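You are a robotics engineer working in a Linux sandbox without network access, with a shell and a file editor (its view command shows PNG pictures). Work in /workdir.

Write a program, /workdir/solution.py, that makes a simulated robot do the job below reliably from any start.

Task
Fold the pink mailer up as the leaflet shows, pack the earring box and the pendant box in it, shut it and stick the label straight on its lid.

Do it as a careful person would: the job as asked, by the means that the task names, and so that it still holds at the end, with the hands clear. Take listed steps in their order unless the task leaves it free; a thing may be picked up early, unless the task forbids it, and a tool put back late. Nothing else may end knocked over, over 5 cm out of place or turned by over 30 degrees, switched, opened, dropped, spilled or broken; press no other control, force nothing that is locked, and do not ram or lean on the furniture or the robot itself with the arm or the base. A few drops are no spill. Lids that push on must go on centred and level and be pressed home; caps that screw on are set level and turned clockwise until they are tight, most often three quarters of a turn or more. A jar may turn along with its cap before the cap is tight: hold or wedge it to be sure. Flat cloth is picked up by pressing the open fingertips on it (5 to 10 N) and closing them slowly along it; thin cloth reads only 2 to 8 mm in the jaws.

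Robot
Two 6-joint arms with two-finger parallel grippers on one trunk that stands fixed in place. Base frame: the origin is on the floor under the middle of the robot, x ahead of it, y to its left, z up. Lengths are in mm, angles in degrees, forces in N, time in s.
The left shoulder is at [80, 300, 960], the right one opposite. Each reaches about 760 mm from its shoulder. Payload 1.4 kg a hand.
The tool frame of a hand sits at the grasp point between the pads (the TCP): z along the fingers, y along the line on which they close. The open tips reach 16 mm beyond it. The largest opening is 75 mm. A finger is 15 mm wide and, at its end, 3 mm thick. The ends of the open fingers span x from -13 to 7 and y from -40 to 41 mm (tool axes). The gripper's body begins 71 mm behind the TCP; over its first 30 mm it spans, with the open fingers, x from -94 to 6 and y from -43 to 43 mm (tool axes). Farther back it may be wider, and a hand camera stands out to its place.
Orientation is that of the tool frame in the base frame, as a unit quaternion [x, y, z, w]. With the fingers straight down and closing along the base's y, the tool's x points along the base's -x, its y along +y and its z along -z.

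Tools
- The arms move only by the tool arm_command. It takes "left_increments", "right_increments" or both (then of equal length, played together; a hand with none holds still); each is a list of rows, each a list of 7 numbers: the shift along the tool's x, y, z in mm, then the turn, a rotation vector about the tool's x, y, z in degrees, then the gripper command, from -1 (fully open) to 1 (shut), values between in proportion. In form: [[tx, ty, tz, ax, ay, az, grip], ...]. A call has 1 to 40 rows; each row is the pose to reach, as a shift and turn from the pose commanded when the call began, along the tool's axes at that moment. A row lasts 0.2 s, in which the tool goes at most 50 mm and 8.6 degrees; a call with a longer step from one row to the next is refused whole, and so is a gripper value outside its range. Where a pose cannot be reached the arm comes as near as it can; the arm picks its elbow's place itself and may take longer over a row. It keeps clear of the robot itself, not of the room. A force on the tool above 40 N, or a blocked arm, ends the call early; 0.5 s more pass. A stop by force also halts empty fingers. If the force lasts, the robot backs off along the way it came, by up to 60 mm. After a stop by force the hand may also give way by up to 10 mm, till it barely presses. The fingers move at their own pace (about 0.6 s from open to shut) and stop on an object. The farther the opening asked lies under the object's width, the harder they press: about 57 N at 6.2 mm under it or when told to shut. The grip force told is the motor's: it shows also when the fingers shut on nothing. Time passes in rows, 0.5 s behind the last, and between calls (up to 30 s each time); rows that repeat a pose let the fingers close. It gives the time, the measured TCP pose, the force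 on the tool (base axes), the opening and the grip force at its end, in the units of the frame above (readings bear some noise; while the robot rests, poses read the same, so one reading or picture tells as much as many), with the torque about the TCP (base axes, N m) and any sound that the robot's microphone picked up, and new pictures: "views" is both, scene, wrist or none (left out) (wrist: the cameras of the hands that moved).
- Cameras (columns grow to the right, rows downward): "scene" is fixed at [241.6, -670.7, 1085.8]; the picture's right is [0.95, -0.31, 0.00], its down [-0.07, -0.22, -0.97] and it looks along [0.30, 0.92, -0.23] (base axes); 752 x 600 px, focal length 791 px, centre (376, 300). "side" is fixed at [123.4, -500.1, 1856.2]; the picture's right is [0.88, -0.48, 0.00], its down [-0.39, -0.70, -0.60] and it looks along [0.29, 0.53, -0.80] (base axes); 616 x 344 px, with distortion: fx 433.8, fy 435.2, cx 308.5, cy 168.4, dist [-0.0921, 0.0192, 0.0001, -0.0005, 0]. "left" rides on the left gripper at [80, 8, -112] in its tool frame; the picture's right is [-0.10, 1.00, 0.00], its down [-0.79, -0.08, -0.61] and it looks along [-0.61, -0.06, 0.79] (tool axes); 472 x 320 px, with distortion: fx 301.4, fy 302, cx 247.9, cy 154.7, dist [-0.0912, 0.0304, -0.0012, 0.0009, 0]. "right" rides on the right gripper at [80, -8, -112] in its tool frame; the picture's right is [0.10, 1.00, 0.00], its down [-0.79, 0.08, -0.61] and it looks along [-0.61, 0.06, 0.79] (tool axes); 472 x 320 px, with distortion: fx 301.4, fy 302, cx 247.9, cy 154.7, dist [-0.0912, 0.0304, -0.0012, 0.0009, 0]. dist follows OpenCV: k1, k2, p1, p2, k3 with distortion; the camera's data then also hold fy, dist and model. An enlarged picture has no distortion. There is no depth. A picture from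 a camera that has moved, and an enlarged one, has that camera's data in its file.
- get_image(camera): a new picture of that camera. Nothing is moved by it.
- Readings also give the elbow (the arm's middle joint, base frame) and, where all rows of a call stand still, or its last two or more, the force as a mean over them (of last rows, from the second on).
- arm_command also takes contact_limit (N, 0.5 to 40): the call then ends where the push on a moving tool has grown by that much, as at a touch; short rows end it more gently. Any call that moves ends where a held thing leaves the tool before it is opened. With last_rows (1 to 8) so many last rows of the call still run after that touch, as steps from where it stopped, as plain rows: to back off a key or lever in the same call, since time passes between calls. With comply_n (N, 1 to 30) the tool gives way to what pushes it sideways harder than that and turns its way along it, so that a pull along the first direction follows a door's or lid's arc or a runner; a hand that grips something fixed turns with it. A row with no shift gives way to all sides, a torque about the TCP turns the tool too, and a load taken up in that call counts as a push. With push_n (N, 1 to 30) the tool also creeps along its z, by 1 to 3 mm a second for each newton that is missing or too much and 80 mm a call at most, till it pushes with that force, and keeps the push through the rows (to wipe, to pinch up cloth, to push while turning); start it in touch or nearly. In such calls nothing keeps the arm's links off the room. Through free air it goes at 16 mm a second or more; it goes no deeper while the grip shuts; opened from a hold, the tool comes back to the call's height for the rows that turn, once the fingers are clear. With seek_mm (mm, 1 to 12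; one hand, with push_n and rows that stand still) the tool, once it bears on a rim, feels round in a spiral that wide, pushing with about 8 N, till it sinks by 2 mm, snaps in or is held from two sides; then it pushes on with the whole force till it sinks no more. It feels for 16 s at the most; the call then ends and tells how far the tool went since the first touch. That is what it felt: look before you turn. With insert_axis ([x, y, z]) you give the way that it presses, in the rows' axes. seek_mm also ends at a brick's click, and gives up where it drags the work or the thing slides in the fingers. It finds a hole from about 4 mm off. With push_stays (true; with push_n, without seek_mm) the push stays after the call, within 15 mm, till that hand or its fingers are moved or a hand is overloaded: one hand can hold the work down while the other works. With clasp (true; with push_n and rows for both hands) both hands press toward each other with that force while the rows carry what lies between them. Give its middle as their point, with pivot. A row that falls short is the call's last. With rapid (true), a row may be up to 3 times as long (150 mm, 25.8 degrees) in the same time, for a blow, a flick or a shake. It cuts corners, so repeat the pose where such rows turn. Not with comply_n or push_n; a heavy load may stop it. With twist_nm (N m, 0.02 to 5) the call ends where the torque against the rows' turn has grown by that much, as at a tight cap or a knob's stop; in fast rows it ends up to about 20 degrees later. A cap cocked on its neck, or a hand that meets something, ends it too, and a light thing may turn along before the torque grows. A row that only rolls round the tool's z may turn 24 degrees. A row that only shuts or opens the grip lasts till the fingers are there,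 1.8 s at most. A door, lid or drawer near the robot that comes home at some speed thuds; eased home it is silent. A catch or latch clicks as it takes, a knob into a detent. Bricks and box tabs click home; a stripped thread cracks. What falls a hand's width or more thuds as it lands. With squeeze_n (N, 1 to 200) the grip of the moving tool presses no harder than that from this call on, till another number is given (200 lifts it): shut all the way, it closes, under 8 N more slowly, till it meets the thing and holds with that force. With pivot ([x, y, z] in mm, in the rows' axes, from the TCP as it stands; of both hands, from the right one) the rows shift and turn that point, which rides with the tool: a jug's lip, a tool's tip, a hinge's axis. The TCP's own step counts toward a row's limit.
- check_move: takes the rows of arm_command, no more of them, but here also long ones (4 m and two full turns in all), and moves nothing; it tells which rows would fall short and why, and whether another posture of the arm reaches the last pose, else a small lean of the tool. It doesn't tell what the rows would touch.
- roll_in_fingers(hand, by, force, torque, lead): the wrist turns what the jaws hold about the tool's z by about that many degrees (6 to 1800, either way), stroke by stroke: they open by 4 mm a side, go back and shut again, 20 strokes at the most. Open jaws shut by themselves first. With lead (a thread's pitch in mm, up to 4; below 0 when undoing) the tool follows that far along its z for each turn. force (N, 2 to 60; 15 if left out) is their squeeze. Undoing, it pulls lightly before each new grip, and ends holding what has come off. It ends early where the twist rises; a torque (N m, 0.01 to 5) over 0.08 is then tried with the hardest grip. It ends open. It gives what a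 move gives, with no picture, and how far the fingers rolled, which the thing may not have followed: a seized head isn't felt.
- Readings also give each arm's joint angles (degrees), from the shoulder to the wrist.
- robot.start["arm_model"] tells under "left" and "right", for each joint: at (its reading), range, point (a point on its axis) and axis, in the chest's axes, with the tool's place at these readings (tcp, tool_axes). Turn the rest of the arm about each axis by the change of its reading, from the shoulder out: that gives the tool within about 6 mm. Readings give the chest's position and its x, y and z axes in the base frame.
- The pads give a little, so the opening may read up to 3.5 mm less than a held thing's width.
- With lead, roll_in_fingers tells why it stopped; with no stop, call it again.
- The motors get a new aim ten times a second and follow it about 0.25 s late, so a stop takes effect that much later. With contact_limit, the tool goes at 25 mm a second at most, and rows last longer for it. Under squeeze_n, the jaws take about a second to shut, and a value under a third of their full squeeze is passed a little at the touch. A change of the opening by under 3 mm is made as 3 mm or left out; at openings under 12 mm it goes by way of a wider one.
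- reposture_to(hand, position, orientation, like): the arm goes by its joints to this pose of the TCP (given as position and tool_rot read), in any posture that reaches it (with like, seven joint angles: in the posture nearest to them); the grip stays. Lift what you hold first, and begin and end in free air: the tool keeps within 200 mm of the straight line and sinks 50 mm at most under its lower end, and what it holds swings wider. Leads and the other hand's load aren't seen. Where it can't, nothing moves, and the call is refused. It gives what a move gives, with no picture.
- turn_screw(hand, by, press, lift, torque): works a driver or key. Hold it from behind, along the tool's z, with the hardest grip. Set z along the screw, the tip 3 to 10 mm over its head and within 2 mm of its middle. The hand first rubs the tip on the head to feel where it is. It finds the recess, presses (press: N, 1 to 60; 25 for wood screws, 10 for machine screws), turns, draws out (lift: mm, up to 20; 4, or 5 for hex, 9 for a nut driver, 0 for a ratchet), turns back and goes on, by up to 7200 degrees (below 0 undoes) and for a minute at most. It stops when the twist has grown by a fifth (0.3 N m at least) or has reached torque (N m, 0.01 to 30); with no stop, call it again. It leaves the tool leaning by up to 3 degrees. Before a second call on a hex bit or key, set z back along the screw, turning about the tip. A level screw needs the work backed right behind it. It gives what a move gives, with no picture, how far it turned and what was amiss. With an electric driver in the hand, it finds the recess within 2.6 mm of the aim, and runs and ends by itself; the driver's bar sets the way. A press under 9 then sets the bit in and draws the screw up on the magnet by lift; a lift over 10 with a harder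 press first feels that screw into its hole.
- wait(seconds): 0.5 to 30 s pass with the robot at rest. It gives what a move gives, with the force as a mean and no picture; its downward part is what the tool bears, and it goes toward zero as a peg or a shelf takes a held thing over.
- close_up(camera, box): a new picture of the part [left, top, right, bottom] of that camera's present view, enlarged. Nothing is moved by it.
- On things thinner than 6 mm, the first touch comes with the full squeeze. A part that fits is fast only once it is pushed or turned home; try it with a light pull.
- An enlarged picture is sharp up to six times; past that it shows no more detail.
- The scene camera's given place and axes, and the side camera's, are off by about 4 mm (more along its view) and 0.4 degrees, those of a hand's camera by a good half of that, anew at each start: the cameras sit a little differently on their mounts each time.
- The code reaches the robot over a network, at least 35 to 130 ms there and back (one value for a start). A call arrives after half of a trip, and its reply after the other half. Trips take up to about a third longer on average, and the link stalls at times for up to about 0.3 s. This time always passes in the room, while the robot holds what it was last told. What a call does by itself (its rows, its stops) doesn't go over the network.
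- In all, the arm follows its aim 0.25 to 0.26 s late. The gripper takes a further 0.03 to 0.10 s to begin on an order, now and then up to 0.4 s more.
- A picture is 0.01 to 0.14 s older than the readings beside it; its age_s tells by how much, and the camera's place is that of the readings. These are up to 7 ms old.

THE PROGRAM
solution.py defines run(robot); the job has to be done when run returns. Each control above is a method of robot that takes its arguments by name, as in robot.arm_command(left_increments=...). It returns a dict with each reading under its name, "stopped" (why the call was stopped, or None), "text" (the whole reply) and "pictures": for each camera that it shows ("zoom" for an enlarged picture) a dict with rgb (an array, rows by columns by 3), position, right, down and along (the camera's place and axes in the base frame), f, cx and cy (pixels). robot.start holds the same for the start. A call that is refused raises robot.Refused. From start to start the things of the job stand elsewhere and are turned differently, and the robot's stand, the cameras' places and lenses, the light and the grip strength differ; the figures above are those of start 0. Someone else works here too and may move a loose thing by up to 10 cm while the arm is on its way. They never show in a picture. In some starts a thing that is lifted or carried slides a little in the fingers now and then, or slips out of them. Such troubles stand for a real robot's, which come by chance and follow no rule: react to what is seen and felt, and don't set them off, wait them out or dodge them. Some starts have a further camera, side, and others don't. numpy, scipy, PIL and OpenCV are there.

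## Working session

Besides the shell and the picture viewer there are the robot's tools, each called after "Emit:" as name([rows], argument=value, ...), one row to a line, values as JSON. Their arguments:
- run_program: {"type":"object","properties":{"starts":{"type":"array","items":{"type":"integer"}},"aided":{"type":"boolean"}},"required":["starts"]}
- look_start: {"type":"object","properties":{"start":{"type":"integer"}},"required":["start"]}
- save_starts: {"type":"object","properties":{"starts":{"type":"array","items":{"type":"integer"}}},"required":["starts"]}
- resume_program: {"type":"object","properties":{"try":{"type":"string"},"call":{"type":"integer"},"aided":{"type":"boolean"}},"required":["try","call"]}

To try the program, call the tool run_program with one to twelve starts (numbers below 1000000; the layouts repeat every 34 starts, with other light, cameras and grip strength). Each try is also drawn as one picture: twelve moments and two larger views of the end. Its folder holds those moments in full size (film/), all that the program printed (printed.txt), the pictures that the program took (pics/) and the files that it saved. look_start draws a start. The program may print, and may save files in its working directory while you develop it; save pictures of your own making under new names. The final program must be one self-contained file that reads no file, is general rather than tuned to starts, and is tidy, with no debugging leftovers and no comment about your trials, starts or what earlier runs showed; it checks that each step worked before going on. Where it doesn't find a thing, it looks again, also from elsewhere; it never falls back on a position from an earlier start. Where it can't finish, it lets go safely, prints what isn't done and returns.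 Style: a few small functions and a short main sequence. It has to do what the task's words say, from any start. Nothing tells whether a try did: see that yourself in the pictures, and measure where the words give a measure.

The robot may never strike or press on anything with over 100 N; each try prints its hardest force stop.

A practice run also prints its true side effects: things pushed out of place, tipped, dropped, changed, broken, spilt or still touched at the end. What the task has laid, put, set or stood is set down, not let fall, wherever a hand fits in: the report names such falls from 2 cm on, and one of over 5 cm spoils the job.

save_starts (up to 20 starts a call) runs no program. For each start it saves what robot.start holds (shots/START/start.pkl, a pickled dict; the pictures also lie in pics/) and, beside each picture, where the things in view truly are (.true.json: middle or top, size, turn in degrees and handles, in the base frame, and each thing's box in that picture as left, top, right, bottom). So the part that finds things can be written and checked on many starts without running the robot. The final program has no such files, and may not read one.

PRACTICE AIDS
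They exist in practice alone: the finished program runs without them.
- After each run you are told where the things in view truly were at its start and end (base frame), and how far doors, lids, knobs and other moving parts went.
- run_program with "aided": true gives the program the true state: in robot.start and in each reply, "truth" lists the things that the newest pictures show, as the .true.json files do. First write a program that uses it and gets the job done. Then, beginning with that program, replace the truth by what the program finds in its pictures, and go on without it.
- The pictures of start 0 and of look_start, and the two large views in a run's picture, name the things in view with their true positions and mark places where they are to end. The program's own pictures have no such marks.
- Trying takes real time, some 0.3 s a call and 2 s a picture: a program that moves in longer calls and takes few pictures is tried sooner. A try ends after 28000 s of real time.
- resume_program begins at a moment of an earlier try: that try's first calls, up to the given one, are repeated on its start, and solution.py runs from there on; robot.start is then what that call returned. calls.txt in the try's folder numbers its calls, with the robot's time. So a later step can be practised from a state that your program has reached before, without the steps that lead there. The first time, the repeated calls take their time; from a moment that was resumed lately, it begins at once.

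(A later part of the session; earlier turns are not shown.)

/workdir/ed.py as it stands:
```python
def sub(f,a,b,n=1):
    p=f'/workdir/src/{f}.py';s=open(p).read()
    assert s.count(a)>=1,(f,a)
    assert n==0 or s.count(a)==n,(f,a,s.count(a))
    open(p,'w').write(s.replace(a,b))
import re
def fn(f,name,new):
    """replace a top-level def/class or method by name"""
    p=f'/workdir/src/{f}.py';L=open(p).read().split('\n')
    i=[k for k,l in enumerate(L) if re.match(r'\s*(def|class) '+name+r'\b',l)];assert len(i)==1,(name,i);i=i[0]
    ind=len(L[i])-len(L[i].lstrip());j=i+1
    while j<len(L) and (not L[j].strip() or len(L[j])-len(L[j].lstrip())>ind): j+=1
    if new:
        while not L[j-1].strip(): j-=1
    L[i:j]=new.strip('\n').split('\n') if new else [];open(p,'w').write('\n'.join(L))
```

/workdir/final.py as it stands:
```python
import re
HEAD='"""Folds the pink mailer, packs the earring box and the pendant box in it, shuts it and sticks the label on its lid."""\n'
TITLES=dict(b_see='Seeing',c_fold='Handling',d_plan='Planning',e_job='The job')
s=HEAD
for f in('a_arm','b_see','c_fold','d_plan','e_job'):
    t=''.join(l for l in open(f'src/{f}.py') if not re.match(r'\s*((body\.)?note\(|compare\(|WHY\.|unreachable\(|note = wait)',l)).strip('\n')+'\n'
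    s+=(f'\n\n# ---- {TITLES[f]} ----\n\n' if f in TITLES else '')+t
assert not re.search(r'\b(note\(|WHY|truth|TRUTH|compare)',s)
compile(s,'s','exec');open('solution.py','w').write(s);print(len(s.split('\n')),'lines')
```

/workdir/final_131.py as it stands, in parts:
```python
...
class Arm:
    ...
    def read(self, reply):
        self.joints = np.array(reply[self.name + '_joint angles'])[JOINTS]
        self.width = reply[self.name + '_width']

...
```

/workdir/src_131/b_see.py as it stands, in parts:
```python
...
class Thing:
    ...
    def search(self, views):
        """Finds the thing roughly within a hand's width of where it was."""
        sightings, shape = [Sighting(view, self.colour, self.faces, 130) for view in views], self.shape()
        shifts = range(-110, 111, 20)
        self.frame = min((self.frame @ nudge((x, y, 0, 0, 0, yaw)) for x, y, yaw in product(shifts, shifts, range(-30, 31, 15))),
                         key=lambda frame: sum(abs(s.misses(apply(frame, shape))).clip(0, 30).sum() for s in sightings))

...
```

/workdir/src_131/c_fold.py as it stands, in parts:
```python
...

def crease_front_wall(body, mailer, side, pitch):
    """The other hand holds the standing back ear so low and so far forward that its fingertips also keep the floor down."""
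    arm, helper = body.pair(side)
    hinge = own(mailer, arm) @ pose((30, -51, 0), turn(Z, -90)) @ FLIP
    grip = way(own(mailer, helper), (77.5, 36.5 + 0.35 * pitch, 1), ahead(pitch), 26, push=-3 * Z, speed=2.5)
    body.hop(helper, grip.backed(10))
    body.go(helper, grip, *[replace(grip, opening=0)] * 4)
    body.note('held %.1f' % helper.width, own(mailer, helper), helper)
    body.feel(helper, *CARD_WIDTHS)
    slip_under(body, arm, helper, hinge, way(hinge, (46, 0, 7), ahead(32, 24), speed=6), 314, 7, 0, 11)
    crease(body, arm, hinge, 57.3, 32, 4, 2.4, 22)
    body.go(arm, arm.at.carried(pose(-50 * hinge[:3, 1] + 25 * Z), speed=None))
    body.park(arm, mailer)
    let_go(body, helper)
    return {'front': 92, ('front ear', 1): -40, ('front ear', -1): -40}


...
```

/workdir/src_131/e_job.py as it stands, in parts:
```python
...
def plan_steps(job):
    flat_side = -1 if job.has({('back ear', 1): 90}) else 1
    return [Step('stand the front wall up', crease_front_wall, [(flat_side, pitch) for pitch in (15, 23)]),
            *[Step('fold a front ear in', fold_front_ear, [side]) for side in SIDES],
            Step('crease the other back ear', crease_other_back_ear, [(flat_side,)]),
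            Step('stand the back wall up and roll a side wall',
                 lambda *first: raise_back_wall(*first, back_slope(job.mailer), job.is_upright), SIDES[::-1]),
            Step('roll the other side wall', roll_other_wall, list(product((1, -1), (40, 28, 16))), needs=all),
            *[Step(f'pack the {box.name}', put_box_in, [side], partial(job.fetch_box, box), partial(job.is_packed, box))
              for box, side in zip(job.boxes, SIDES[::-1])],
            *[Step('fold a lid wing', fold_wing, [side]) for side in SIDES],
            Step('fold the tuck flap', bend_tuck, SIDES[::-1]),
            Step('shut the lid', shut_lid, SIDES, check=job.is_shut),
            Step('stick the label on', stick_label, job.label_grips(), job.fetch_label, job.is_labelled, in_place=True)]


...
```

Emit:
run_program(starts=[344], aided=true)

```text
start 344: the program ran to its end; ended at 519 s after 209 calls; force stops 0; side effects: none; picture: runs/132_start344/film.png
truly, at the start (base frame, mm): pink mailer middle [448.0, 54.0, 741.0], turned -114.0 degrees; earring box middle [450.0, 297.0, 749.0], turned -178.0 degrees; pink mailer inside top [452.0, 52.0, 742.0], turned -114.0 degrees; pendant box middle [632.0, 194.0, 749.0], turned -37.0 degrees; label middle [626.0, -235.0, 802.0], turned -111.0 degrees; pink mailer right inner wall middle [377.0, -103.0, 741.0], turned to -0.0 degrees (shut 90.0, open 0.0); pink mailer right wall top middle [390.0, -75.0, 741.0], turned to -0.0 degrees (shut 90.0, open 0.0); pink mailer right front ear middle [335.0, -5.0, 741.0], turned to -0.0 degrees (shut 90.0, open 0.0); pink mailer right outer wall middle [403.0, -46.0, 741.0], turned to -0.0 degrees (shut 90.0, open 0.0); pink mailer left front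 ear middle [419.0, 178.0, 741.0], turned to -0.0 degrees (shut 90.0, open 0.0); pink mailer right back ear middle [478.0, -70.0, 741.0], turned to 0.0 degrees (shut 90.0, open 0.0); pink mailer front wall middle [376.0, 87.0, 741.0], turned to 0.0 degrees (shut 90.0, open 0.0); pink mailer left outer wall middle [494.0, 154.0, 741.0], turned to -0.0 degrees (shut 90.0, open 0.0); pink mailer left wall top middle [507.0, 183.0, 741.0], turned to -0.0 degrees (shut 90.0, open 0.0); pink mailer left inner wall middle [519.0, 210.0, 741.0], turned to -0.0 degrees (shut 90.0, open 0.0); daisy clay bead middle [485.0, 370.0, 748.0], turned -90.0 degrees
truly, at the end (base frame, mm): pink mailer middle [458.0, 2.0, 741.0], turned -106.0 degrees; earring box middle [392.0, 338.0, 749.0], turned 149.0 degrees; pink mailer inside top [461.0, 1.0, 742.0], turned -106.0 degrees; pendant box middle [633.0, 303.0, 749.0], turned -50.0 degrees; label middle [626.0, -235.0, 802.0], turned -111.0 degrees; pink mailer right lid wing middle [487.0, -104.0, 850.0], turned to 0.5 degrees (shut 90.0, open 0.0); pink mailer right wall top middle [436.0, -73.0, 799.0], turned to 89.2 degrees (shut 90.0, open 0.0); pink mailer right outer wall middle [435.0, -75.0, 770.0], turned to 89.5 degrees (shut 90.0, open 0.0); pink mailer right inner wall middle [437.0, -70.0, 771.0], turned to 90.1 degrees (shut 90.0, open 0.0); pink mailer left inner wall middle [505.0, 168.0, 742.0], turned to 0.7 degrees (shut 90.0, open 0.0); pink mailer right back ear middle [465.0, -81.0, 770.0], turned to 89.4 degrees (shut 90.0, open 0.0); daisy clay bead middle [485.0, 370.0, 748.0], turned -90.0 degrees; pink mailer left front ear middle [452.0, 85.0, 768.0], turned to 91.2 degrees (shut 90.0, open 0.0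); pink mailer left wall top middle [496.0, 138.0, 741.0], turned to 0.9 degrees (shut 90.0, open 0.0); pink mailer left lid wing middle [538.0, 77.0, 850.0], turned to 1.2 degrees (shut 90.0, open 0.0); pink mailer left outer wall middle [488.0, 108.0, 741.0], turned to -0.0 degrees (shut 90.0, open 0.0)
truly, parts that move: pink mailer right inner wall turns from 90 (shut) to 0 (open) degrees: -0 at the start, -0 to 104.5 on the way, 90.1 at the end; pink mailer right wall top turns from 90 (shut) to 0 (open) degrees: -0 at the start, -0 to 102.8 on the way, 89.2 at the end; pink mailer right front ear turns from 90 (shut) to 0 (open) degrees: -0 at the start, -76.5 to 172.1 on the way, 89.5 at the end; pink mailer right outer wall turns from 90 (shut) to 0 (open) degrees: -0 at the start, -0.9 to 90.4 on the way, 89.5 at the end; pink mailer left front ear turns from 90 (shut) to 0 (open) degrees: -0 at the start, -76.5 to 172.1 on the way, 91.2 at the end; pink mailer right back ear turns from 90 (shut) to 0 (open) degrees: 0 at the start, -0.8 to 172 on the way, 89.4 at the end; pink mailer front wall turns from 90 (shut) to 0 (open) degrees: 0 at the start, 0 to 163.2 on the way, 91 at the end; pink mailer left outer wall turns from 90 (shut) to 0 (open) degrees: -0 at the start, -0 to 7.2 on the way, -0 at the end
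209 DONE
```

```bash
cd /workdir && cp final_131.py solution.py; python ns.py 132 344:46 | cut -c1-3500
```

```text
== 132_start344 47 calibrated 0.95 | M447,53,-114 | 49 aside earring box here 0.48 best 0.04 [395 340 -30] | 51 gripped [-1.6 2.1 1.] | 52 box 48.4 | 53 box 48.4 | 57 aside pendant box here 26.48 best 0.12 [635 300 -50] | 59 gripped [-1.6 0.7 -1.5] | 60 box 46.8 | 61 box 46.8 | 68 crease a back ear 0.00 [-1, 22, 1, 1, 25, 36, 42] | 72 edge [50.4 -1.7 -1.6] | 73 pried [34.4 -0.8 31.] lBE43 | 76 arc 67 0.5 [16.6 -0.6 33.8] lBE74 | 77 arc 102 0.5 [-9.4 -1.7 37.5] lBE109 | 78 arc 125 0.5 [-22.7 -3. 29.1] lBE131 | 79 arc 160 0.5 [-34.4 -4. 8.2] lBE168 | 80 flat [-36.2 -4.4 3.8] lBE172 | lBE97 | 88 stand the front wall up 0.03 [1, 15] | 90 held 0.6 [77.4 37.1 -0.1] lBE91 | 94 under [50.6 -3.5 2.5] F7 lFE4 lBE98 lO7 lW4 M452,51,-114 | 95 arc 67 1.3 [31.7 -11.3 33.3] F35 M456,45,-110 | 96 arc 102 1.3 [-12.8 -8.2 41.1] F93 lFE0 lBE92 lO0 lW1 | 97 arc 125 1.3 [-29.5 -6. 33.6] F120 | 98 arc 160 1.3 [-42.7 -5.5 19.4] F147 lFE-15 rFE-15 | 99 flat [-44.9 -4.2 13.9] F156 lFE-46 rFE-46 | F95 lFE-41 rFE-41 | 110 fold a front ear in 0.00 [1] | 115 flat 4.5 F91 rFE172 | rFE92 | 124 fold a front ear in 0.00 [-1] | 129 flat 5.3 lFE172 M459,46,-111 | lFE92 | 138 crease the other back ear 0.00 [1] | 144 under [43.6 -1. 4.] rBE10 M461,50,-111 | 145 arc 67 1.0 [27.9 -0.3 31.9] rBE43 | 146 arc 102 1.0 [-13.4 0.8 40.1] rBE102 | 147 arc 125 1.0 [-25.9 -1.3 30.5] rBE125 | 148 arc 160 1.0 [-34.8 -4.7 8.3] rBE166 | 149 flat [-33.5 -5.1 3.3] rBE172 | rBE97 | 159 room here 0.74 best 0.00 of 1000 | 159 slide right [460. 51. -110.] [460. 6. -105.] | rBE89 M459,6,-104 | F~100/91 | 172 stand the back wall up and roll a side wall 0.03 [1] | 182 back up B82 M463,5,-106 | 186 under [113.1 -8.7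 7.1] B86 rO7 rT4 rI4 M456,10,-104 | 188 upright True 87.5 85.7 | 190 roll rO90 rT101 rI11 | 193 pinched 6.2 rT76 rI104 M456,4,-106 | 195 seated 5.9 | 197 !! heard click rT89 rI92 M456,0,-106 | 197 pinched 5.9 | 199 seated 5.9 rFE89 | 209 DONE
```

```bash
cd /workdir && python - <<'EOF'
import glob,re,numpy as np
R=[]
for f in sorted(glob.glob('runs/1[123]*/notes.txt')):
    p=None
    for l in open(f):
        if m:=re.search(r'stand the front wall up \S+ \[(\S+), (\d+)',l): p=(int(m[1]),int(m[2]))
        if (m:=re.search(r'held (\S+) \[\s*(\S+)\s+(\S+)\s+(\S+?)\s*\]',l)) and p: R.append([*p,*map(float,m.groups())])
        if 'stand the front wall up:' in l: print(f,l.strip()[:90])
R=np.array(R)
for p in(15,23):
    r=R[R[:,1]==p];print(p,len(r),np.sort(r[:,2]),r[:,3:].mean(0).round(1),r[:,3:].std(0).round(1))
EOF
cat > solution.py <<'EOF'
def run(robot):
    r=robot.start
    print(r['left_width'],r['left_position'],r['left_wrist_force'])
    for c in('left','right','scene'):
        r=robot.get_image(camera=c)
EOF
```

```text
runs/116_start236/notes.txt 114 stand the front wall up: the right fingers stand 0.1 mm apart
runs/116_start236/notes.txt 127 stand the front wall up: the right fingers stand 0.0 mm apart
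runs/116_start236/notes.txt 140 stand the front wall up: the right fingers stand 0.1 mm apart
runs/116_start236/notes.txt 170 stand the front wall up: the right fingers stand 0.2 mm apart
15 81 [0.6 0.6 0.6 0.6 0.6 0.6 0.6 0.6 0.6 0.6 0.6 0.7 0.7 0.7 0.7 0.7 0.7 0.7
 0.7 0.7 0.7 0.7 0.7 0.7 0.7 0.7 0.7 0.7 0.7 0.7 0.7 0.7 0.7 0.7 0.7 0.7
 0.7 0.7 0.7 0.7 0.8 0.8 0.8 0.8 0.8 0.8 0.8 0.8 0.8 0.8 0.8 0.8 0.8 0.8
 0.8 0.8 0.8 0.8 0.8 0.8 0.8 0.8 0.9 0.9 0.9 0.9 0.9 0.9 0.9 0.9 0.9 0.9
 0.9 0.9 0.9 1.  1.  1.  1.  1.1 1.1] [77.5 39.5  1.8] [1.1 1.  0.8]
23 11 [0.  0.1 0.1 0.6 0.7 0.8 1.  1.  1.  1.  1. ] [77.4 41.3  1.2] [0.7 1.4 0.8]
```

Emit:
resume_program(try="131_start344", call=90, aided=true)

```text
start 344: the program ran to its end; ended at 204 s after 3 calls; force stops 0; side effects: mailer is still touched; mailer left back ear is still touched; picture: runs/133_start344/film.png
truly, at the start (base frame, mm): pink mailer middle [448.0, 54.0, 741.0], turned -114.0 degrees; earring box middle [450.0, 297.0, 749.0], turned -178.0 degrees; pink mailer inside top [452.0, 52.0, 742.0], turned -114.0 degrees; pendant box middle [632.0, 194.0, 749.0], turned -37.0 degrees; label middle [626.0, -235.0, 802.0], turned -111.0 degrees; pink mailer right inner wall middle [377.0, -103.0, 741.0], turned to -0.0 degrees (shut 90.0, open 0.0); pink mailer right wall top middle [390.0, -75.0, 741.0], turned to -0.0 degrees (shut 90.0, open 0.0); pink mailer right front ear middle [335.0, -5.0, 741.0], turned to -0.0 degrees (shut 90.0, open 0.0); pink mailer right outer wall middle [403.0, -46.0, 741.0], turned to -0.0 degrees (shut 90.0, open 0.0); pink mailer left front ear middle [419.0, 178.0, 741.0], turned to -0.0 degrees (shut 90.0, open 0.0); pink mailer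 right back ear middle [478.0, -70.0, 741.0], turned to 0.0 degrees (shut 90.0, open 0.0); pink mailer front wall middle [376.0, 87.0, 741.0], turned to 0.0 degrees (shut 90.0, open 0.0); pink mailer left outer wall middle [494.0, 154.0, 741.0], turned to -0.0 degrees (shut 90.0, open 0.0); pink mailer left wall top middle [507.0, 183.0, 741.0], turned to -0.0 degrees (shut 90.0, open 0.0); pink mailer left inner wall middle [519.0, 210.0, 741.0], turned to -0.0 degrees (shut 90.0, open 0.0); daisy clay bead middle [485.0, 370.0, 748.0], turned -90.0 degrees
truly, at the end (base frame, mm): pink mailer middle [450.0, 54.0, 741.0], turned -115.0 degrees; earring box middle [391.0, 338.0, 749.0], turned 148.0 degrees; pink mailer inside top [454.0, 52.0, 742.0], turned -115.0 degrees; pendant box middle [631.0, 302.0, 749.0], turned -50.0 degrees; label middle [626.0, -235.0, 802.0], turned -111.0 degrees; pink mailer left back ear middle [554.0, 91.0, 763.0], turned to 90.7 degrees (shut 90.0, open 0.0); pink mailer left outer wall middle [497.0, 154.0, 741.0], turned to 0.1 degrees (shut 90.0, open 0.0); pink mailer left wall top middle [510.0, 182.0, 741.0], turned to 0.0 degrees (shut 90.0, open 0.0); pink mailer back wall middle [523.0, 20.0, 741.0], turned to 0.1 degrees (shut 90.0, open 0.0); pink mailer left inner wall middle [523.0, 210.0, 741.0], turned to -0.0 degrees (shut 90.0, open 0.0); pink mailer left front ear middle [422.0, 179.0, 741.0], turned to 0.1 degrees (shut 90.0, open 0.0); pink mailer left lid wing middle [635.0, 71.0, 741.0], turned to 0.5 degrees (shut 90.0, open 0.0); pink mailer front wall middle [378.0, 88.0, 741.0], turned to 0.1 degrees (shut 90.0, open 0.0); pink mailer lid middle [594.0, -14.0, 741.0], turned to 0.1 degrees (shut 90.0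, open 0.0); pink mailer right back ear middle [478.0, -70.0, 741.0], turned to 0.0 degrees (shut 90.0, open 0.0); pink mailer right inner wall middle [377.0, -101.0, 741.0], turned to -0.0 degrees (shut 90.0, open 0.0)
truly, parts that move: pink mailer right inner wall turns from 90 (shut) to 0 (open) degrees: -0 at the start, -0 to -0 on the way, -0 at the end; pink mailer right wall top turns from 90 (shut) to 0 (open) degrees: -0 at the start, -0 to -0 on the way, -0 at the end; pink mailer right front ear turns from 90 (shut) to 0 (open) degrees: -0 at the start, -0 to -0 on the way, 0 at the end; pink mailer right outer wall turns from 90 (shut) to 0 (open) degrees: -0 at the start, -0 to -0 on the way, 0 at the end; pink mailer left front ear turns from 90 (shut) to 0 (open) degrees: -0 at the start, -0 to 0.1 on the way, 0.1 at the end; pink mailer right back ear turns from 90 (shut) to 0 (open) degrees: 0 at the start, 0 to 0 on the way, 0 at the end; pink mailer front wall turns from 90 (shut) to 0 (open) degrees: 0 at the start, 0 to 0.1 on the way, 0.1 at the end; pink mailer left outer wall turns from 90 (shut) to 0 (open) degrees: -0 at the start, -0 to 0.1 on the way, 0.1 at the end
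0.0 [517.5, 98.7, 763.6] [1.4, -0.6, 6.4]
```

```bash
cd /workdir && cp solution.py peek.py; cp final_131.py solution.py; ls runs | tail -0; ls -d runs/133*; ls runs/133*/pics
```

```text
runs/133_start344
115_left.json
115_left.png
116_right.json
116_right.png
117_scene.json
117_scene.png
```

```bash
cd /workdir && python - <<'EOF'
import cv2,numpy as np
a=cv2.resize(cv2.imread('runs/133_start344/pics/115_left.png')[50:210,150:350],None,fx=3,fy=3,interpolation=cv2.INTER_CUBIC)
b=cv2.resize(cv2.imread('runs/133_start344/pics/116_right.png'),(708,480),interpolation=cv2.INTER_CUBIC)
cv2.imwrite('v/a.png',np.hstack([a,b]))
EOF
python ns.py 116 236:110:175 | cut -c1-1500
```

```text
== 116_start236 112 stand the front wall up 0.00 [-1, 23] | 114 held 0.1 [76.6 40.6 0.4] rBE90 M456,22,-76 | 114 stand the front wall up: the right fingers stand 0.1 mm apart | M457,27,-75 | 125 stand the front wall up 0.00 [-1, 23] | 127 held 0.0 [78.1 39.7 0.3] | 127 stand the front wall up: the right fingers stand 0.0 mm apart | M458,31,-75 | 138 stand the front wall up 0.00 [-1, 23] | 140 held 0.1 [77.3 39.3 -0.1] | 140 stand the front wall up: the right fingers stand 0.1 mm apart | M460,38,-76 | 151 room here 0.77 best 0.00 of 777 | 151 slide left [459. 39. -76.] [414. 24. -91.] | M412,26,-91 | 164 stand the front wall up 0.03 [-1, 23] | 166 held 0.6 [79.2 40.3 0.5] | 170 under [50.9 -1.3 9.4] F5 B3 rBE97 rO6 rW5 M415,24,-94 | 170 stand the front wall up: the right fingers stand 0.2 mm apart | F-0 rBE91 rO0 rW-0 M420,25,-96
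```

View /workdir/v/a.png

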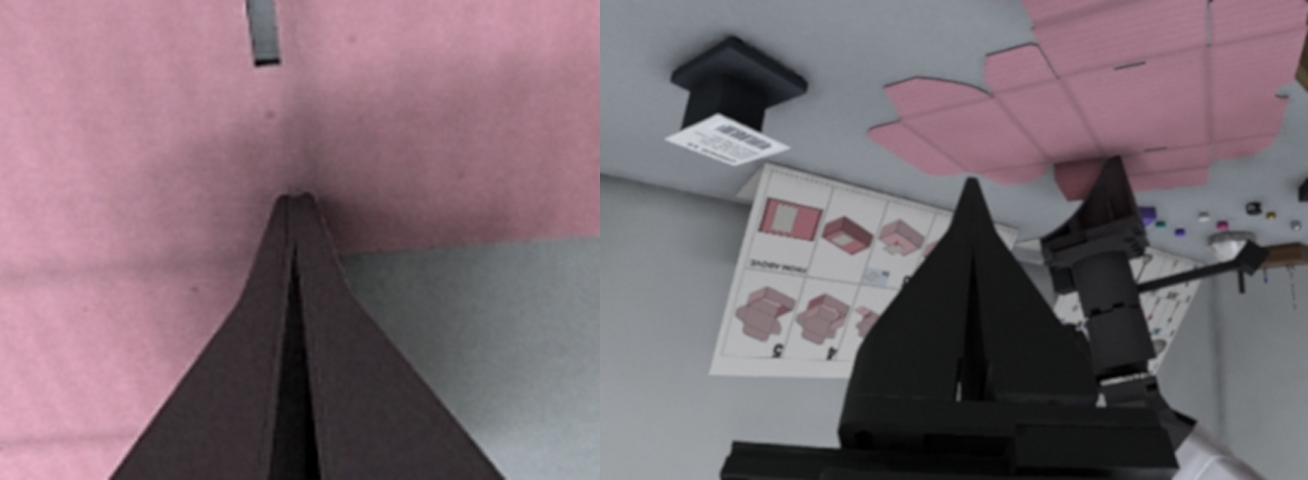

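```bash
cd /workdir && python - <<'EOF'
import glob,re,numpy as np
R=[]
for f in sorted(glob.glob('runs/1[123]*/notes.txt')):
    p=None;cur=None
    for l in open(f):
        if m:=re.search(r'stand the front wall up \S+ \[(\S+), (\d+)',l): p=int(m[2])
        if (m:=re.search(r'held (\S+) \[\s*(\S+)\s+(\S+)\s+(\S+?)\s*\]',l)) and p: cur=[p,float(m[3]),float(m[1]),0,0,[]]
        if cur:
            for b in re.findall(r' B(\d+)',l): cur[3]=max(cur[3],int(b))
            for b in re.findall(r' F(\d+)',l): cur[4]=max(cur[4],int(b))
            cur[5]+=[int(y) for y in re.findall(r' M-?\d+,-?\d+,(-?\d+)',l)]
            if ' flat ' in l: R.append(cur[:5]+[np.ptp(cur[5] or [0])]);cur=None
R=np.array(R,float)
for p in(15,23):
  for lo in np.arange(36,45,1):
    r=R[(R[:,0]==p)&(R[:,1]>=lo)&(R[:,1]<lo+1)]
    if len(r): print(p,lo,len(r),'w',r[:,2].mean().round(2),'Bmax',r[:,3].mean().round(1),r[:,3].max(),'F',r[:,4].mean().round(),r[:,4].min(),'yaw',r[:,5].mean().round(1))
EOF
grep -h "77.5, 3[0-9]\|77.5, 4[0-9]" src_106/c_fold.py src_111/c_fold.py src_120/c_fold.py runs/9[0-9]_*/solution.py 2>/dev/null | sort | uniq -c
```

```text
15 36 1 w 0.7 Bmax 0.0 0.0 F 163.0 163.0 yaw 3.0
15 37 7 w 0.66 Bmax 0.0 0.0 F 159.0 152.0 yaw 3.6
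15 38 11 w 0.75 Bmax 0.5 3.0 F 160.0 154.0 yaw 3.2
15 39 37 w 0.75 Bmax 0.2 3.0 F 160.0 154.0 yaw 2.5
15 40 20 w 0.84 Bmax 0.8 3.0 F 161.0 155.0 yaw 2.0
15 41 5 w 0.9 Bmax 0.0 0.0 F 160.0 156.0 yaw 2.4
23 40 1 w 1.0 Bmax 3.0 3.0 F 155.0 155.0 yaw 4.0
23 41 4 w 0.88 Bmax 2.5 4.0 F 158.0 154.0 yaw 3.2
23 42 1 w 1.0 Bmax 3.0 3.0 F 155.0 155.0 yaw 5.0
23 44 1 w 1.0 Bmax 3.0 3.0 F 156.0 156.0 yaw 2.0
      1     grip = way(own(mailer, helper), (77.5, 36.5 + 0.35 * pitch, 1), ahead(pitch), 26, push=-3 * Z, speed=2.5)
      2     grip = way(own(mailer, helper), (77.5, 38 + pitch / 4.5, 1), ahead(pitch), 26, push=-3 * Z, speed=2.5)
```

```bash
cd /workdir && python - <<'EOF'
from ed import *
sub('c_fold','def crease_front_wall(body, mailer, side, pitch):','def crease_front_wall(body, mailer, side, v, pitch):')
sub('c_fold','(77.5, 36.5 + 0.35 * pitch, 1)','(77.5, v + 0.35 * pitch, 1)')
sub('e_job','[(flat_side, pitch) for pitch in (15, 23)]','list(product([flat_side], (38.5, 41.5), (15, 23)))')
EOF
grep -l "passed its limit" runs/*/notes.txt runs/*/printed.txt | tail; cp peek.py solution.py
```

```text
runs/100_start47/notes.txt
runs/102_start45/notes.txt
runs/009_start9/printed.txt
runs/015_start9/printed.txt
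runs/018_start9/printed.txt
runs/028_start9/printed.txt
runs/029_start9/printed.txt
runs/047_start9/printed.txt
runs/102_start45/printed.txt
runs/131_start344/printed.txt
```

Emit:
resume_program(try="131_start344", call=269, aided=true)

```text
start 344: the program ran to its end; ended at 703 s after 3 calls; force stops 0; side effects: mailer left back ear is still touched; picture: runs/134_start344/film.png
truly, at the start (base frame, mm): pink mailer middle [448.0, 54.0, 741.0], turned -114.0 degrees; earring box middle [450.0, 297.0, 749.0], turned -178.0 degrees; pink mailer inside top [452.0, 52.0, 742.0], turned -114.0 degrees; pendant box middle [632.0, 194.0, 749.0], turned -37.0 degrees; label middle [626.0, -235.0, 802.0], turned -111.0 degrees; pink mailer right inner wall middle [377.0, -103.0, 741.0], turned to -0.0 degrees (shut 90.0, open 0.0); pink mailer right wall top middle [390.0, -75.0, 741.0], turned to -0.0 degrees (shut 90.0, open 0.0); pink mailer right front ear middle [335.0, -5.0, 741.0], turned to -0.0 degrees (shut 90.0, open 0.0); pink mailer right outer wall middle [403.0, -46.0, 741.0], turned to -0.0 degrees (shut 90.0, open 0.0); pink mailer left front ear middle [419.0, 178.0, 741.0], turned to -0.0 degrees (shut 90.0, open 0.0); pink mailer right back ear middle [478.0, -70.0, 741.0], turned to 0.0 degrees (shut 90.0, open 0.0); pink mailer front wall middle [376.0, 87.0, 741.0], turned to 0.0 degrees (shut 90.0, open 0.0); pink mailer left outer wall middle [494.0, 154.0, 741.0], turned to -0.0 degrees (shut 90.0, open 0.0); pink mailer left wall top middle [507.0, 183.0, 741.0], turned to -0.0 degrees (shut 90.0, open 0.0); pink mailer left inner wall middle [519.0, 210.0, 741.0], turned to -0.0 degrees (shut 90.0, open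 0.0); daisy clay bead middle [485.0, 370.0, 748.0], turned -90.0 degrees
truly, at the end (base frame, mm): pink mailer middle [451.0, 9.0, 743.0], turned -111.0 degrees; earring box middle [391.0, 338.0, 749.0], turned 148.0 degrees; pink mailer inside top [454.0, 7.0, 744.0], turned -111.0 degrees; pendant box middle [631.0, 302.0, 749.0], turned -50.0 degrees; label middle [626.0, -235.0, 802.0], turned -111.0 degrees; pink mailer left back ear middle [529.0, 63.0, 779.0], turned to 90.0 degrees (shut 90.0, open 0.0); pink mailer left outer wall middle [490.0, 112.0, 743.0], turned to 0.1 degrees (shut 90.0, open 0.0); pink mailer left front ear middle [451.0, 92.0, 769.0], turned to 90.9 degrees (shut 90.0, open 0.0); pink mailer back wall middle [517.0, -17.0, 765.0], turned to 44.4 degrees (shut 90.0, open 0.0); pink mailer left lid wing middle [602.0, 52.0, 823.0], turned to 1.3 degrees (shut 90.0, open 0.0); pink mailer left wall top middle [501.0, 141.0, 743.0], turned to 0.7 degrees (shut 90.0, open 0.0); pink mailer lid middle [568.0, -36.0, 822.0], turned to 0.1 degrees (shut 90.0, open 0.0); pink mailer left inner wall middle [512.0, 169.0, 743.0], turned to 0.6 degrees (shut 90.0, open 0.0); pink mailer front wall middle [403.0, 27.0, 770.0], turned to 90.9 degrees (shut 90.0, open 0.0); pink mailer right back ear middle [473.0, -83.0, 779.0], turned to 91.0 degrees (shut 90.0, open 0.0); pink mailer tuck flap middle [616.0, -55.0, 878.0], turned to 1.1 degrees (shut 90.0, open 0.0)
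truly, parts that move: pink mailer right inner wall turns from 90 (shut) to 0 (open) degrees: -0 at the start, -0 to -0 on the way, 0 at the end; pink mailer right wall top turns from 90 (shut) to 0 (open) degrees: -0 at the start, -0 to -0 on the way, -0 at the end; pink mailer right front ear turns from 90 (shut) to 0 (open) degrees: -0 at the start, -72.9 to 172.1 on the way, 91.3 at the end; pink mailer right outer wall turns from 90 (shut) to 0 (open) degrees: -0 at the start, -1.3 to 0.3 on the way, 0.2 at the end; pink mailer left front ear turns from 90 (shut) to 0 (open) degrees: -0 at the start, -72.8 to 172.1 on the way, 90.9 at the end; pink mailer right back ear turns from 90 (shut) to 0 (open) degrees: 0 at the start, -0.9 to 172 on the way, 91 at the end; pink mailer front wall turns from 90 (shut) to 0 (open) degrees: 0 at the start, 0 to 163.8 on the way, 90.9 at the end; pink mailer left outer wall turns from 90 (shut) to 0 (open) degrees: -0 at the start, -0 to 9 on the way, 0.1 at the end
1.1 [528.4, 52.4, 792.0] [-0.7, 0.1, 1.3]
```

```bash
cd /workdir && cp final_131.py solution.py; python - <<'EOF'
import cv2,numpy as np,glob
I=[cv2.resize(cv2.imread(f),(472,340)) for f in sorted(glob.glob('runs/134_start344/pics/*.png'))]
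I+=[cv2.resize(cv2.imread(f),(472,340)) for n in(298,299,300) for f in glob.glob(f'runs/131_start344/pics/{n}*.png')]
cv2.imwrite('v/a.png',np.vstack([np.hstack(I[:3]),np.hstack(I[3:])]))
EOF
```

```text
(no output)
```

View /workdir/v/a.png

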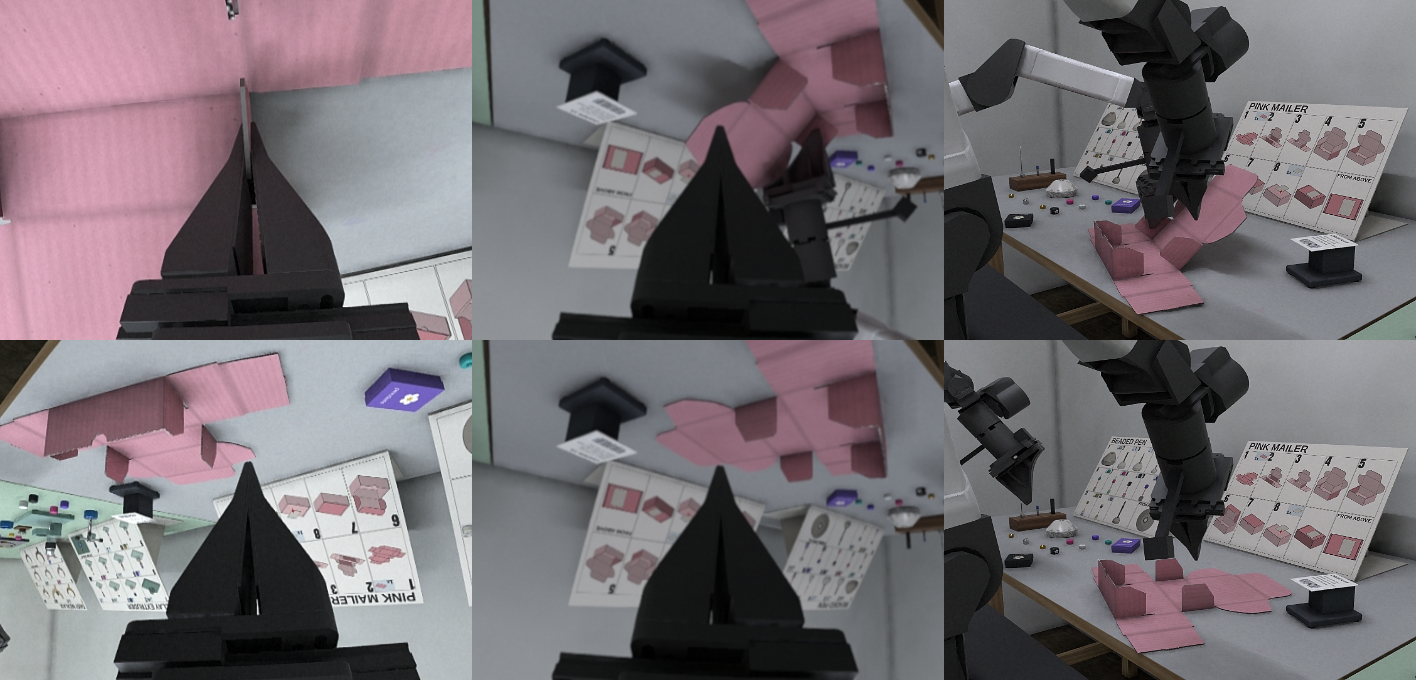

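```bash
cd /workdir && cmp solution.py final_131.py && echo same; diff -r src src_131 | head -80
```

```text
same
diff -r src/c_fold.py src_131/c_fold.py
126c126
< def crease_front_wall(body, mailer, side, v, pitch):
---
> def crease_front_wall(body, mailer, side, pitch):
130c130
<     grip = way(own(mailer, helper), (77.5, v + 0.35 * pitch, 1), ahead(pitch), 26, push=-3 * Z, speed=2.5)
---
>     grip = way(own(mailer, helper), (77.5, 36.5 + 0.35 * pitch, 1), ahead(pitch), 26, push=-3 * Z, speed=2.5)
diff -r src/e_job.py src_131/e_job.py
315c315
<     return [Step('stand the front wall up', crease_front_wall, list(product([flat_side], (38.5, 41.5), (15, 23)))),
---
>     return [Step('stand the front wall up', crease_front_wall, [(flat_side, pitch) for pitch in (15, 23)]),
```

```bash
cd /workdir && python final.py && cp solution.py final_135.py && diff final_131.py solution.py; python -c "import ast;ast.parse(open('solution.py').read())"
```

```text
1542 lines
823c823
< def crease_front_wall(body, mailer, side, pitch):
---
> def crease_front_wall(body, mailer, side, v, pitch):
827c827
<     grip = way(own(mailer, helper), (77.5, 36.5 + 0.35 * pitch, 1), ahead(pitch), 26, push=-3 * Z, speed=2.5)
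---
>     grip = way(own(mailer, helper), (77.5, v + 0.35 * pitch, 1), ahead(pitch), 26, push=-3 * Z, speed=2.5)
1507c1507
<     return [Step('stand the front wall up', crease_front_wall, [(flat_side, pitch) for pitch in (15, 23)]),
---
>     return [Step('stand the front wall up', crease_front_wall, list(product([flat_side], (38.5, 41.5), (15, 23)))),
```

Emit:
run_program(starts=[349,350,351,352,353,354,355,356,357,358,359,360])

```text
start 349: the program ran to its end; ended at 882 s after 350 calls; force stops 0; side effects: none; picture: runs/135_start349/film.png
truly, at the start (base frame, mm): pink mailer middle [398.0, 17.0, 741.0], turned -76.0 degrees; earring box middle [448.0, 272.0, 749.0], turned 8.0 degrees; pink mailer inside top [402.0, 18.0, 742.0], turned -76.0 degrees; pendant box middle [369.0, 354.0, 749.0], turned 118.0 degrees; label middle [578.0, -218.0, 802.0], turned -81.0 degrees; pink mailer right front ear middle [347.0, -100.0, 741.0], turned to -0.0 degrees (shut 90.0, open 0.0); pink mailer left inner wall middle [355.0, 183.0, 741.0], turned to -0.0 degrees (shut 90.0, open 0.0); pink mailer left wall top middle [363.0, 154.0, 741.0], turned to -0.0 degrees (shut 90.0, open 0.0); pink mailer front wall middle [321.0, -3.0, 741.0], turned to 0.0 degrees (shut 90.0, open 0.0); pink mailer right outer wall middle [426.0, -90.0, 741.0], turned to -0.0 degrees (shut 90.0, open 0.0); pink mailer right wall top middle [433.0, -120.0, 741.0], turned to -0.0 degrees (shut 90.0, open 0.0); pink mailer left outer wall middle [370.0, 123.0, 741.0], turned to -0.0 degrees (shut 90.0, open 0.0); pink mailer right inner wall middle [441.0, -149.0, 741.0], turned to -0.0 degrees (shut 90.0, open 0.0); pink mailer left front ear middle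 [297.0, 95.0, 741.0], turned to -0.0 degrees (shut 90.0, open 0.0); pink mailer left back ear middle [449.0, 134.0, 741.0], turned to 0.0 degrees (shut 90.0, open 0.0); daisy clay bead middle [435.0, 370.0, 748.0], turned -90.0 degrees
truly, at the end (base frame, mm): pink mailer middle [404.0, 4.0, 741.0], turned -72.0 degrees; earring box middle [392.0, 39.0, 751.0], turned -72.0 degrees; pink mailer inside top [408.0, 5.0, 742.0], turned -72.0 degrees; pendant box middle [416.0, -22.0, 751.0], turned 107.0 degrees; label middle [412.0, -18.0, 798.0], turned -72.0 degrees; pink mailer left wall top middle [380.0, 79.0, 799.0], turned to 89.8 degrees (shut 90.0, open 0.0); pink mailer left outer wall middle [379.0, 81.0, 770.0], turned to 89.5 degrees (shut 90.0, open 0.0); pink mailer right front ear middle [401.0, -80.0, 769.0], turned to 89.4 degrees (shut 90.0, open 0.0); pink mailer left inner wall middle [381.0, 76.0, 771.0], turned to 89.5 degrees (shut 90.0, open 0.0); pink mailer left lid wing middle [382.0, 72.0, 775.0], turned to 90.8 degrees (shut 90.0, open 0.0); pink mailer left front ear middle [352.0, 69.0, 769.0], turned to 89.4 degrees (shut 90.0, open 0.0); pink mailer right wall top middle [429.0, -71.0, 799.0], turned to 88.6 degrees (shut 90.0, open 0.0); pink mailer left back ear middle [407.0, 87.0, 768.0], turned to 89.5 degrees (shut 90.0, open 0.0); daisy clay bead middle [435.0, 370.0, 748.0], turned -90.0 degrees; pink mailer right outer wall middle [430.0, -73.0, 770.0], turned to 89.5 degrees (shut 90.0, open 0.0); pink mailer right lid wing middle [427.0, -66.0, 775.0], turned to 89.0 degrees (shut 90.0, open 0.0)
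truly, parts that move: pink mailer right front ear turns from 90 (shut) to 0 (open) degrees: -0 at the start, -79.7 to 172.1 on the way, 89.4 at the end; pink mailer left inner wall turns from 90 (shut) to 0 (open) degrees: -0 at the start, -0 to 103.5 on the way, 89.5 at the end; pink mailer left wall top turns from 90 (shut) to 0 (open) degrees: -0 at the start, -0 to 103 on the way, 89.8 at the end; pink mailer front wall turns from 90 (shut) to 0 (open) degrees: 0 at the start, 0 to 164.8 on the way, 89.4 at the end; pink mailer right outer wall turns from 90 (shut) to 0 (open) degrees: -0 at the start, -0 to 90.4 on the way, 89.5 at the end; pink mailer right wall top turns from 90 (shut) to 0 (open) degrees: -0 at the start, -0 to 100.8 on the way, 88.6 at the end; pink mailer left outer wall turns from 90 (shut) to 0 (open) degrees: -0 at the start, -2.6 to 90.4 on the way, 89.5 at the end; pink mailer right inner wall turns from 90 (shut) to 0 (open) degrees: -0 at the start, -0 to 104.2 on the way, 90.7 at the end
The mailer is folded, packed, shut and labelled.

start 350: the program ran to its end; ended at 1183 s after 462 calls; force stops 0; side effects: none; picture: runs/135_start350/film.png
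truly, at the start (base frame, mm): pink mailer middle [488.0, -50.0, 741.0], turned 144.0 degrees; earring box middle [450.0, 231.0, 749.0], turned 81.0 degrees; pink mailer inside top [485.0, -54.0, 742.0], turned 144.0 degrees; pendant box middle [584.0, 174.0, 749.0], turned -149.0 degrees; label middle [454.0, -340.0, 802.0], turned -111.0 degrees; pink mailer lid middle [394.0, -179.0, 741.0], turned to -0.0 degrees (shut 90.0, open 0.0); pink mailer right lid wing middle [318.0, -125.0, 741.0], turned to 0.0 degrees (shut 90.0, open 0.0); pink mailer tuck flap middle [350.0, -240.0, 741.0], turned to -0.0 degrees (shut 90.0, open 0.0); pink mailer back wall middle [441.0, -115.0, 741.0], turned to -0.0 degrees (shut 90.0, open 0.0); pink mailer right back ear middle [360.0, -55.0, 741.0], turned to 0.0 degrees (shut 90.0, open 0.0); pink mailer left lid wing middle [470.0, -235.0, 741.0], turned to 0.0 degrees (shut 90.0, open 0.0); pink mailer left back ear middle [523.0, -173.0, 741.0], turned to 0.0 degrees (shut 90.0, open 0.0); label stand middle [456.0, -340.0, 771.0], turned -111.0 degrees; pink mailer right inner wall middle [348.0, 50.0, 741.0], turned to -0.0 degrees (shut 90.0, open 0.0); pink mailer right outer wall middle [399.0, 14.0, 741.0], turned to -0.0 degrees (shut 90.0, open 0.0); pink mailer right wall top middle [373.0, 33.0, 741.0], turned to -0.0 degrees (shut 90.0, open 0.0)
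truly, at the end (base frame, mm): pink mailer middle [409.0, 12.0, 741.0], turned -97.0 degrees; earring box middle [413.0, 48.0, 751.0], turned -7.0 degrees; pink mailer inside top [413.0, 11.0, 742.0], turned -97.0 degrees; pendant box middle [402.0, -18.0, 751.0], turned -99.0 degrees; label middle [411.0, -13.0, 798.0], turned -98.0 degrees; daisy clay bead middle [435.0, 320.0, 748.0], turned -90.0 degrees; pink mailer right wall top middle [399.0, -66.0, 799.0], turned to 88.7 degrees (shut 90.0, open 0.0); pink mailer left wall top middle [419.0, 90.0, 799.0], turned to 87.9 degrees (shut 90.0, open 0.0); pink mailer left front ear middle [390.0, 93.0, 769.0], turned to 89.4 degrees (shut 90.0, open 0.0); pink mailer right front ear middle [370.0, -62.0, 769.0], turned to 89.4 degrees (shut 90.0, open 0.0); pink mailer right outer wall middle [398.0, -69.0, 770.0], turned to 89.5 degrees (shut 90.0, open 0.0); pink mailer right inner wall middle [399.0, -64.0, 771.0], turned to 90.6 degrees (shut 90.0, open 0.0); pink mailer right lid wing middle [399.0, -60.0, 775.0], turned to 90.6 degrees (shut 90.0, open 0.0); label stand middle [455.0, -340.0, 771.0], turned -111.0 degrees; pink mailer left outer wall middle [419.0, 92.0, 770.0], turned to 89.5 degrees (shut 90.0, open 0.0); brass spacer bead middle [435.0, 380.0, 744.0], turned -90.0 degrees
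truly, parts that move: pink mailer lid turns from 90 (shut) to 0 (open) degrees: -0 at the start, -35.4 to 91.3 on the way, 91.2 at the end; pink mailer right lid wing turns from 90 (shut) to 0 (open) degrees: 0 at the start, 0 to 172 on the way, 90.6 at the end; pink mailer tuck flap turns from 90 (shut) to 0 (open) degrees: -0 at the start, -0.4 to 127.8 on the way, 88.3 at the end; pink mailer back wall turns from 90 (shut) to 0 (open) degrees: -0 at the start, -1.6 to 92.1 on the way, 91.1 at the end; pink mailer right back ear turns from 90 (shut) to 0 (open) degrees: 0 at the start, 0 to 172 on the way, 89.5 at the end; pink mailer left lid wing turns from 90 (shut) to 0 (open) degrees: 0 at the start, 0 to 172.1 on the way, 89 at the end; pink mailer left back ear turns from 90 (shut) to 0 (open) degrees: 0 at the start, 0 to 172 on the way, 89.5 at the end; pink mailer right inner wall turns from 90 (shut) to 0 (open) degrees: -0 at the start, -0 to 105.2 on the way, 90.6 at the end
stand the front wall up: the flap did not go over
crease the other back ear: the pictures do not show it done
The mailer is folded, packed, shut and labelled.

start 351: the program ran to its end; ended at 1040 s after 402 calls; force stops 0; side effects: none; picture: runs/135_start351/film.png
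truly, at the start (base frame, mm): pink mailer middle [320.0, 170.0, 741.0], turned -108.0 degrees; earring box middle [328.0, 339.0, 751.0], turned 101.0 degrees; pink mailer inside top [324.0, 169.0, 742.0], turned -108.0 degrees; pendant box middle [524.0, 206.0, 751.0], turned 105.0 degrees; label middle [464.0, -223.0, 802.0], turned -109.0 degrees; pink mailer right inner wall middle [268.0, 6.0, 741.0], turned to -0.0 degrees (shut 90.0, open 0.0); pink mailer right wall top middle [277.0, 36.0, 741.0], turned to -0.0 degrees (shut 90.0, open 0.0); pink mailer right outer wall middle [287.0, 65.0, 741.0], turned to -0.0 degrees (shut 90.0, open 0.0); pink mailer right back ear middle [364.0, 51.0, 741.0], turned to 0.0 degrees (shut 90.0, open 0.0); pink mailer right front ear middle [215.0, 98.0, 741.0], turned to -0.0 degrees (shut 90.0, open 0.0); pink mailer right lid wing middle [444.0, 32.0, 741.0], turned to 0.0 degrees (shut 90.0, open 0.0); pink mailer left outer wall middle [353.0, 275.0, 741.0], turned to -0.0 degrees (shut 90.0, open 0.0); pink mailer left wall top middle [363.0, 305.0, 741.0], turned to -0.0 degrees (shut 90.0, open 0.0); pink mailer left front ear middle [276.0, 290.0, 741.0], turned to -0.0 degrees (shut 90.0, open 0.0); pink mailer back wall middle [396.0, 146.0, 741.0], turned to -0.0 degrees (shut 90.0, open 0.0); pink mailer left inner wall middle [372.0, 334.0, 741.0], turned to -0.0 degrees (shut 90.0, open 0.0)
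truly, at the end (base frame, mm): pink mailer middle [388.0, 14.0, 741.0], turned -95.0 degrees; earring box middle [392.0, 50.0, 751.0], turned -4.0 degrees; pendant box middle [387.0, -18.0, 751.0], turned 82.0 degrees; label middle [390.0, -14.0, 798.0], turned -96.0 degrees; black clay slug middle [335.0, -370.0, 747.0], turned -90.0 degrees; pink mailer right wall top middle [381.0, -65.0, 799.0], turned to 89.3 degrees (shut 90.0, open 0.0); pink mailer left wall top middle [395.0, 92.0, 799.0], turned to 89.2 degrees (shut 90.0, open 0.0); label stand middle [466.0, -224.0, 771.0], turned -109.0 degrees; pink mailer left front ear middle [366.0, 95.0, 769.0], turned to 89.4 degrees (shut 90.0, open 0.0); pink mailer right front ear middle [352.0, -62.0, 769.0], turned to 89.4 degrees (shut 90.0, open 0.0); pink mailer right outer wall middle [381.0, -67.0, 770.0], turned to 89.5 degrees (shut 90.0, open 0.0); pink mailer left outer wall middle [395.0, 94.0, 770.0], turned to 89.5 degrees (shut 90.0, open 0.0); daisy clay bead middle [335.0, 420.0, 748.0], turned -90.0 degrees; pink mailer left lid wing middle [395.0, 86.0, 775.0], turned to 89.0 degrees (shut 90.0, open 0.0); pink mailer right inner wall middle [381.0, -62.0, 771.0], turned to 89.9 degrees (shut 90.0, open 0.0); pink mailer right lid wing middle [382.0, -58.0, 775.0], turned to 90.7 degrees (shut 90.0, open 0.0)
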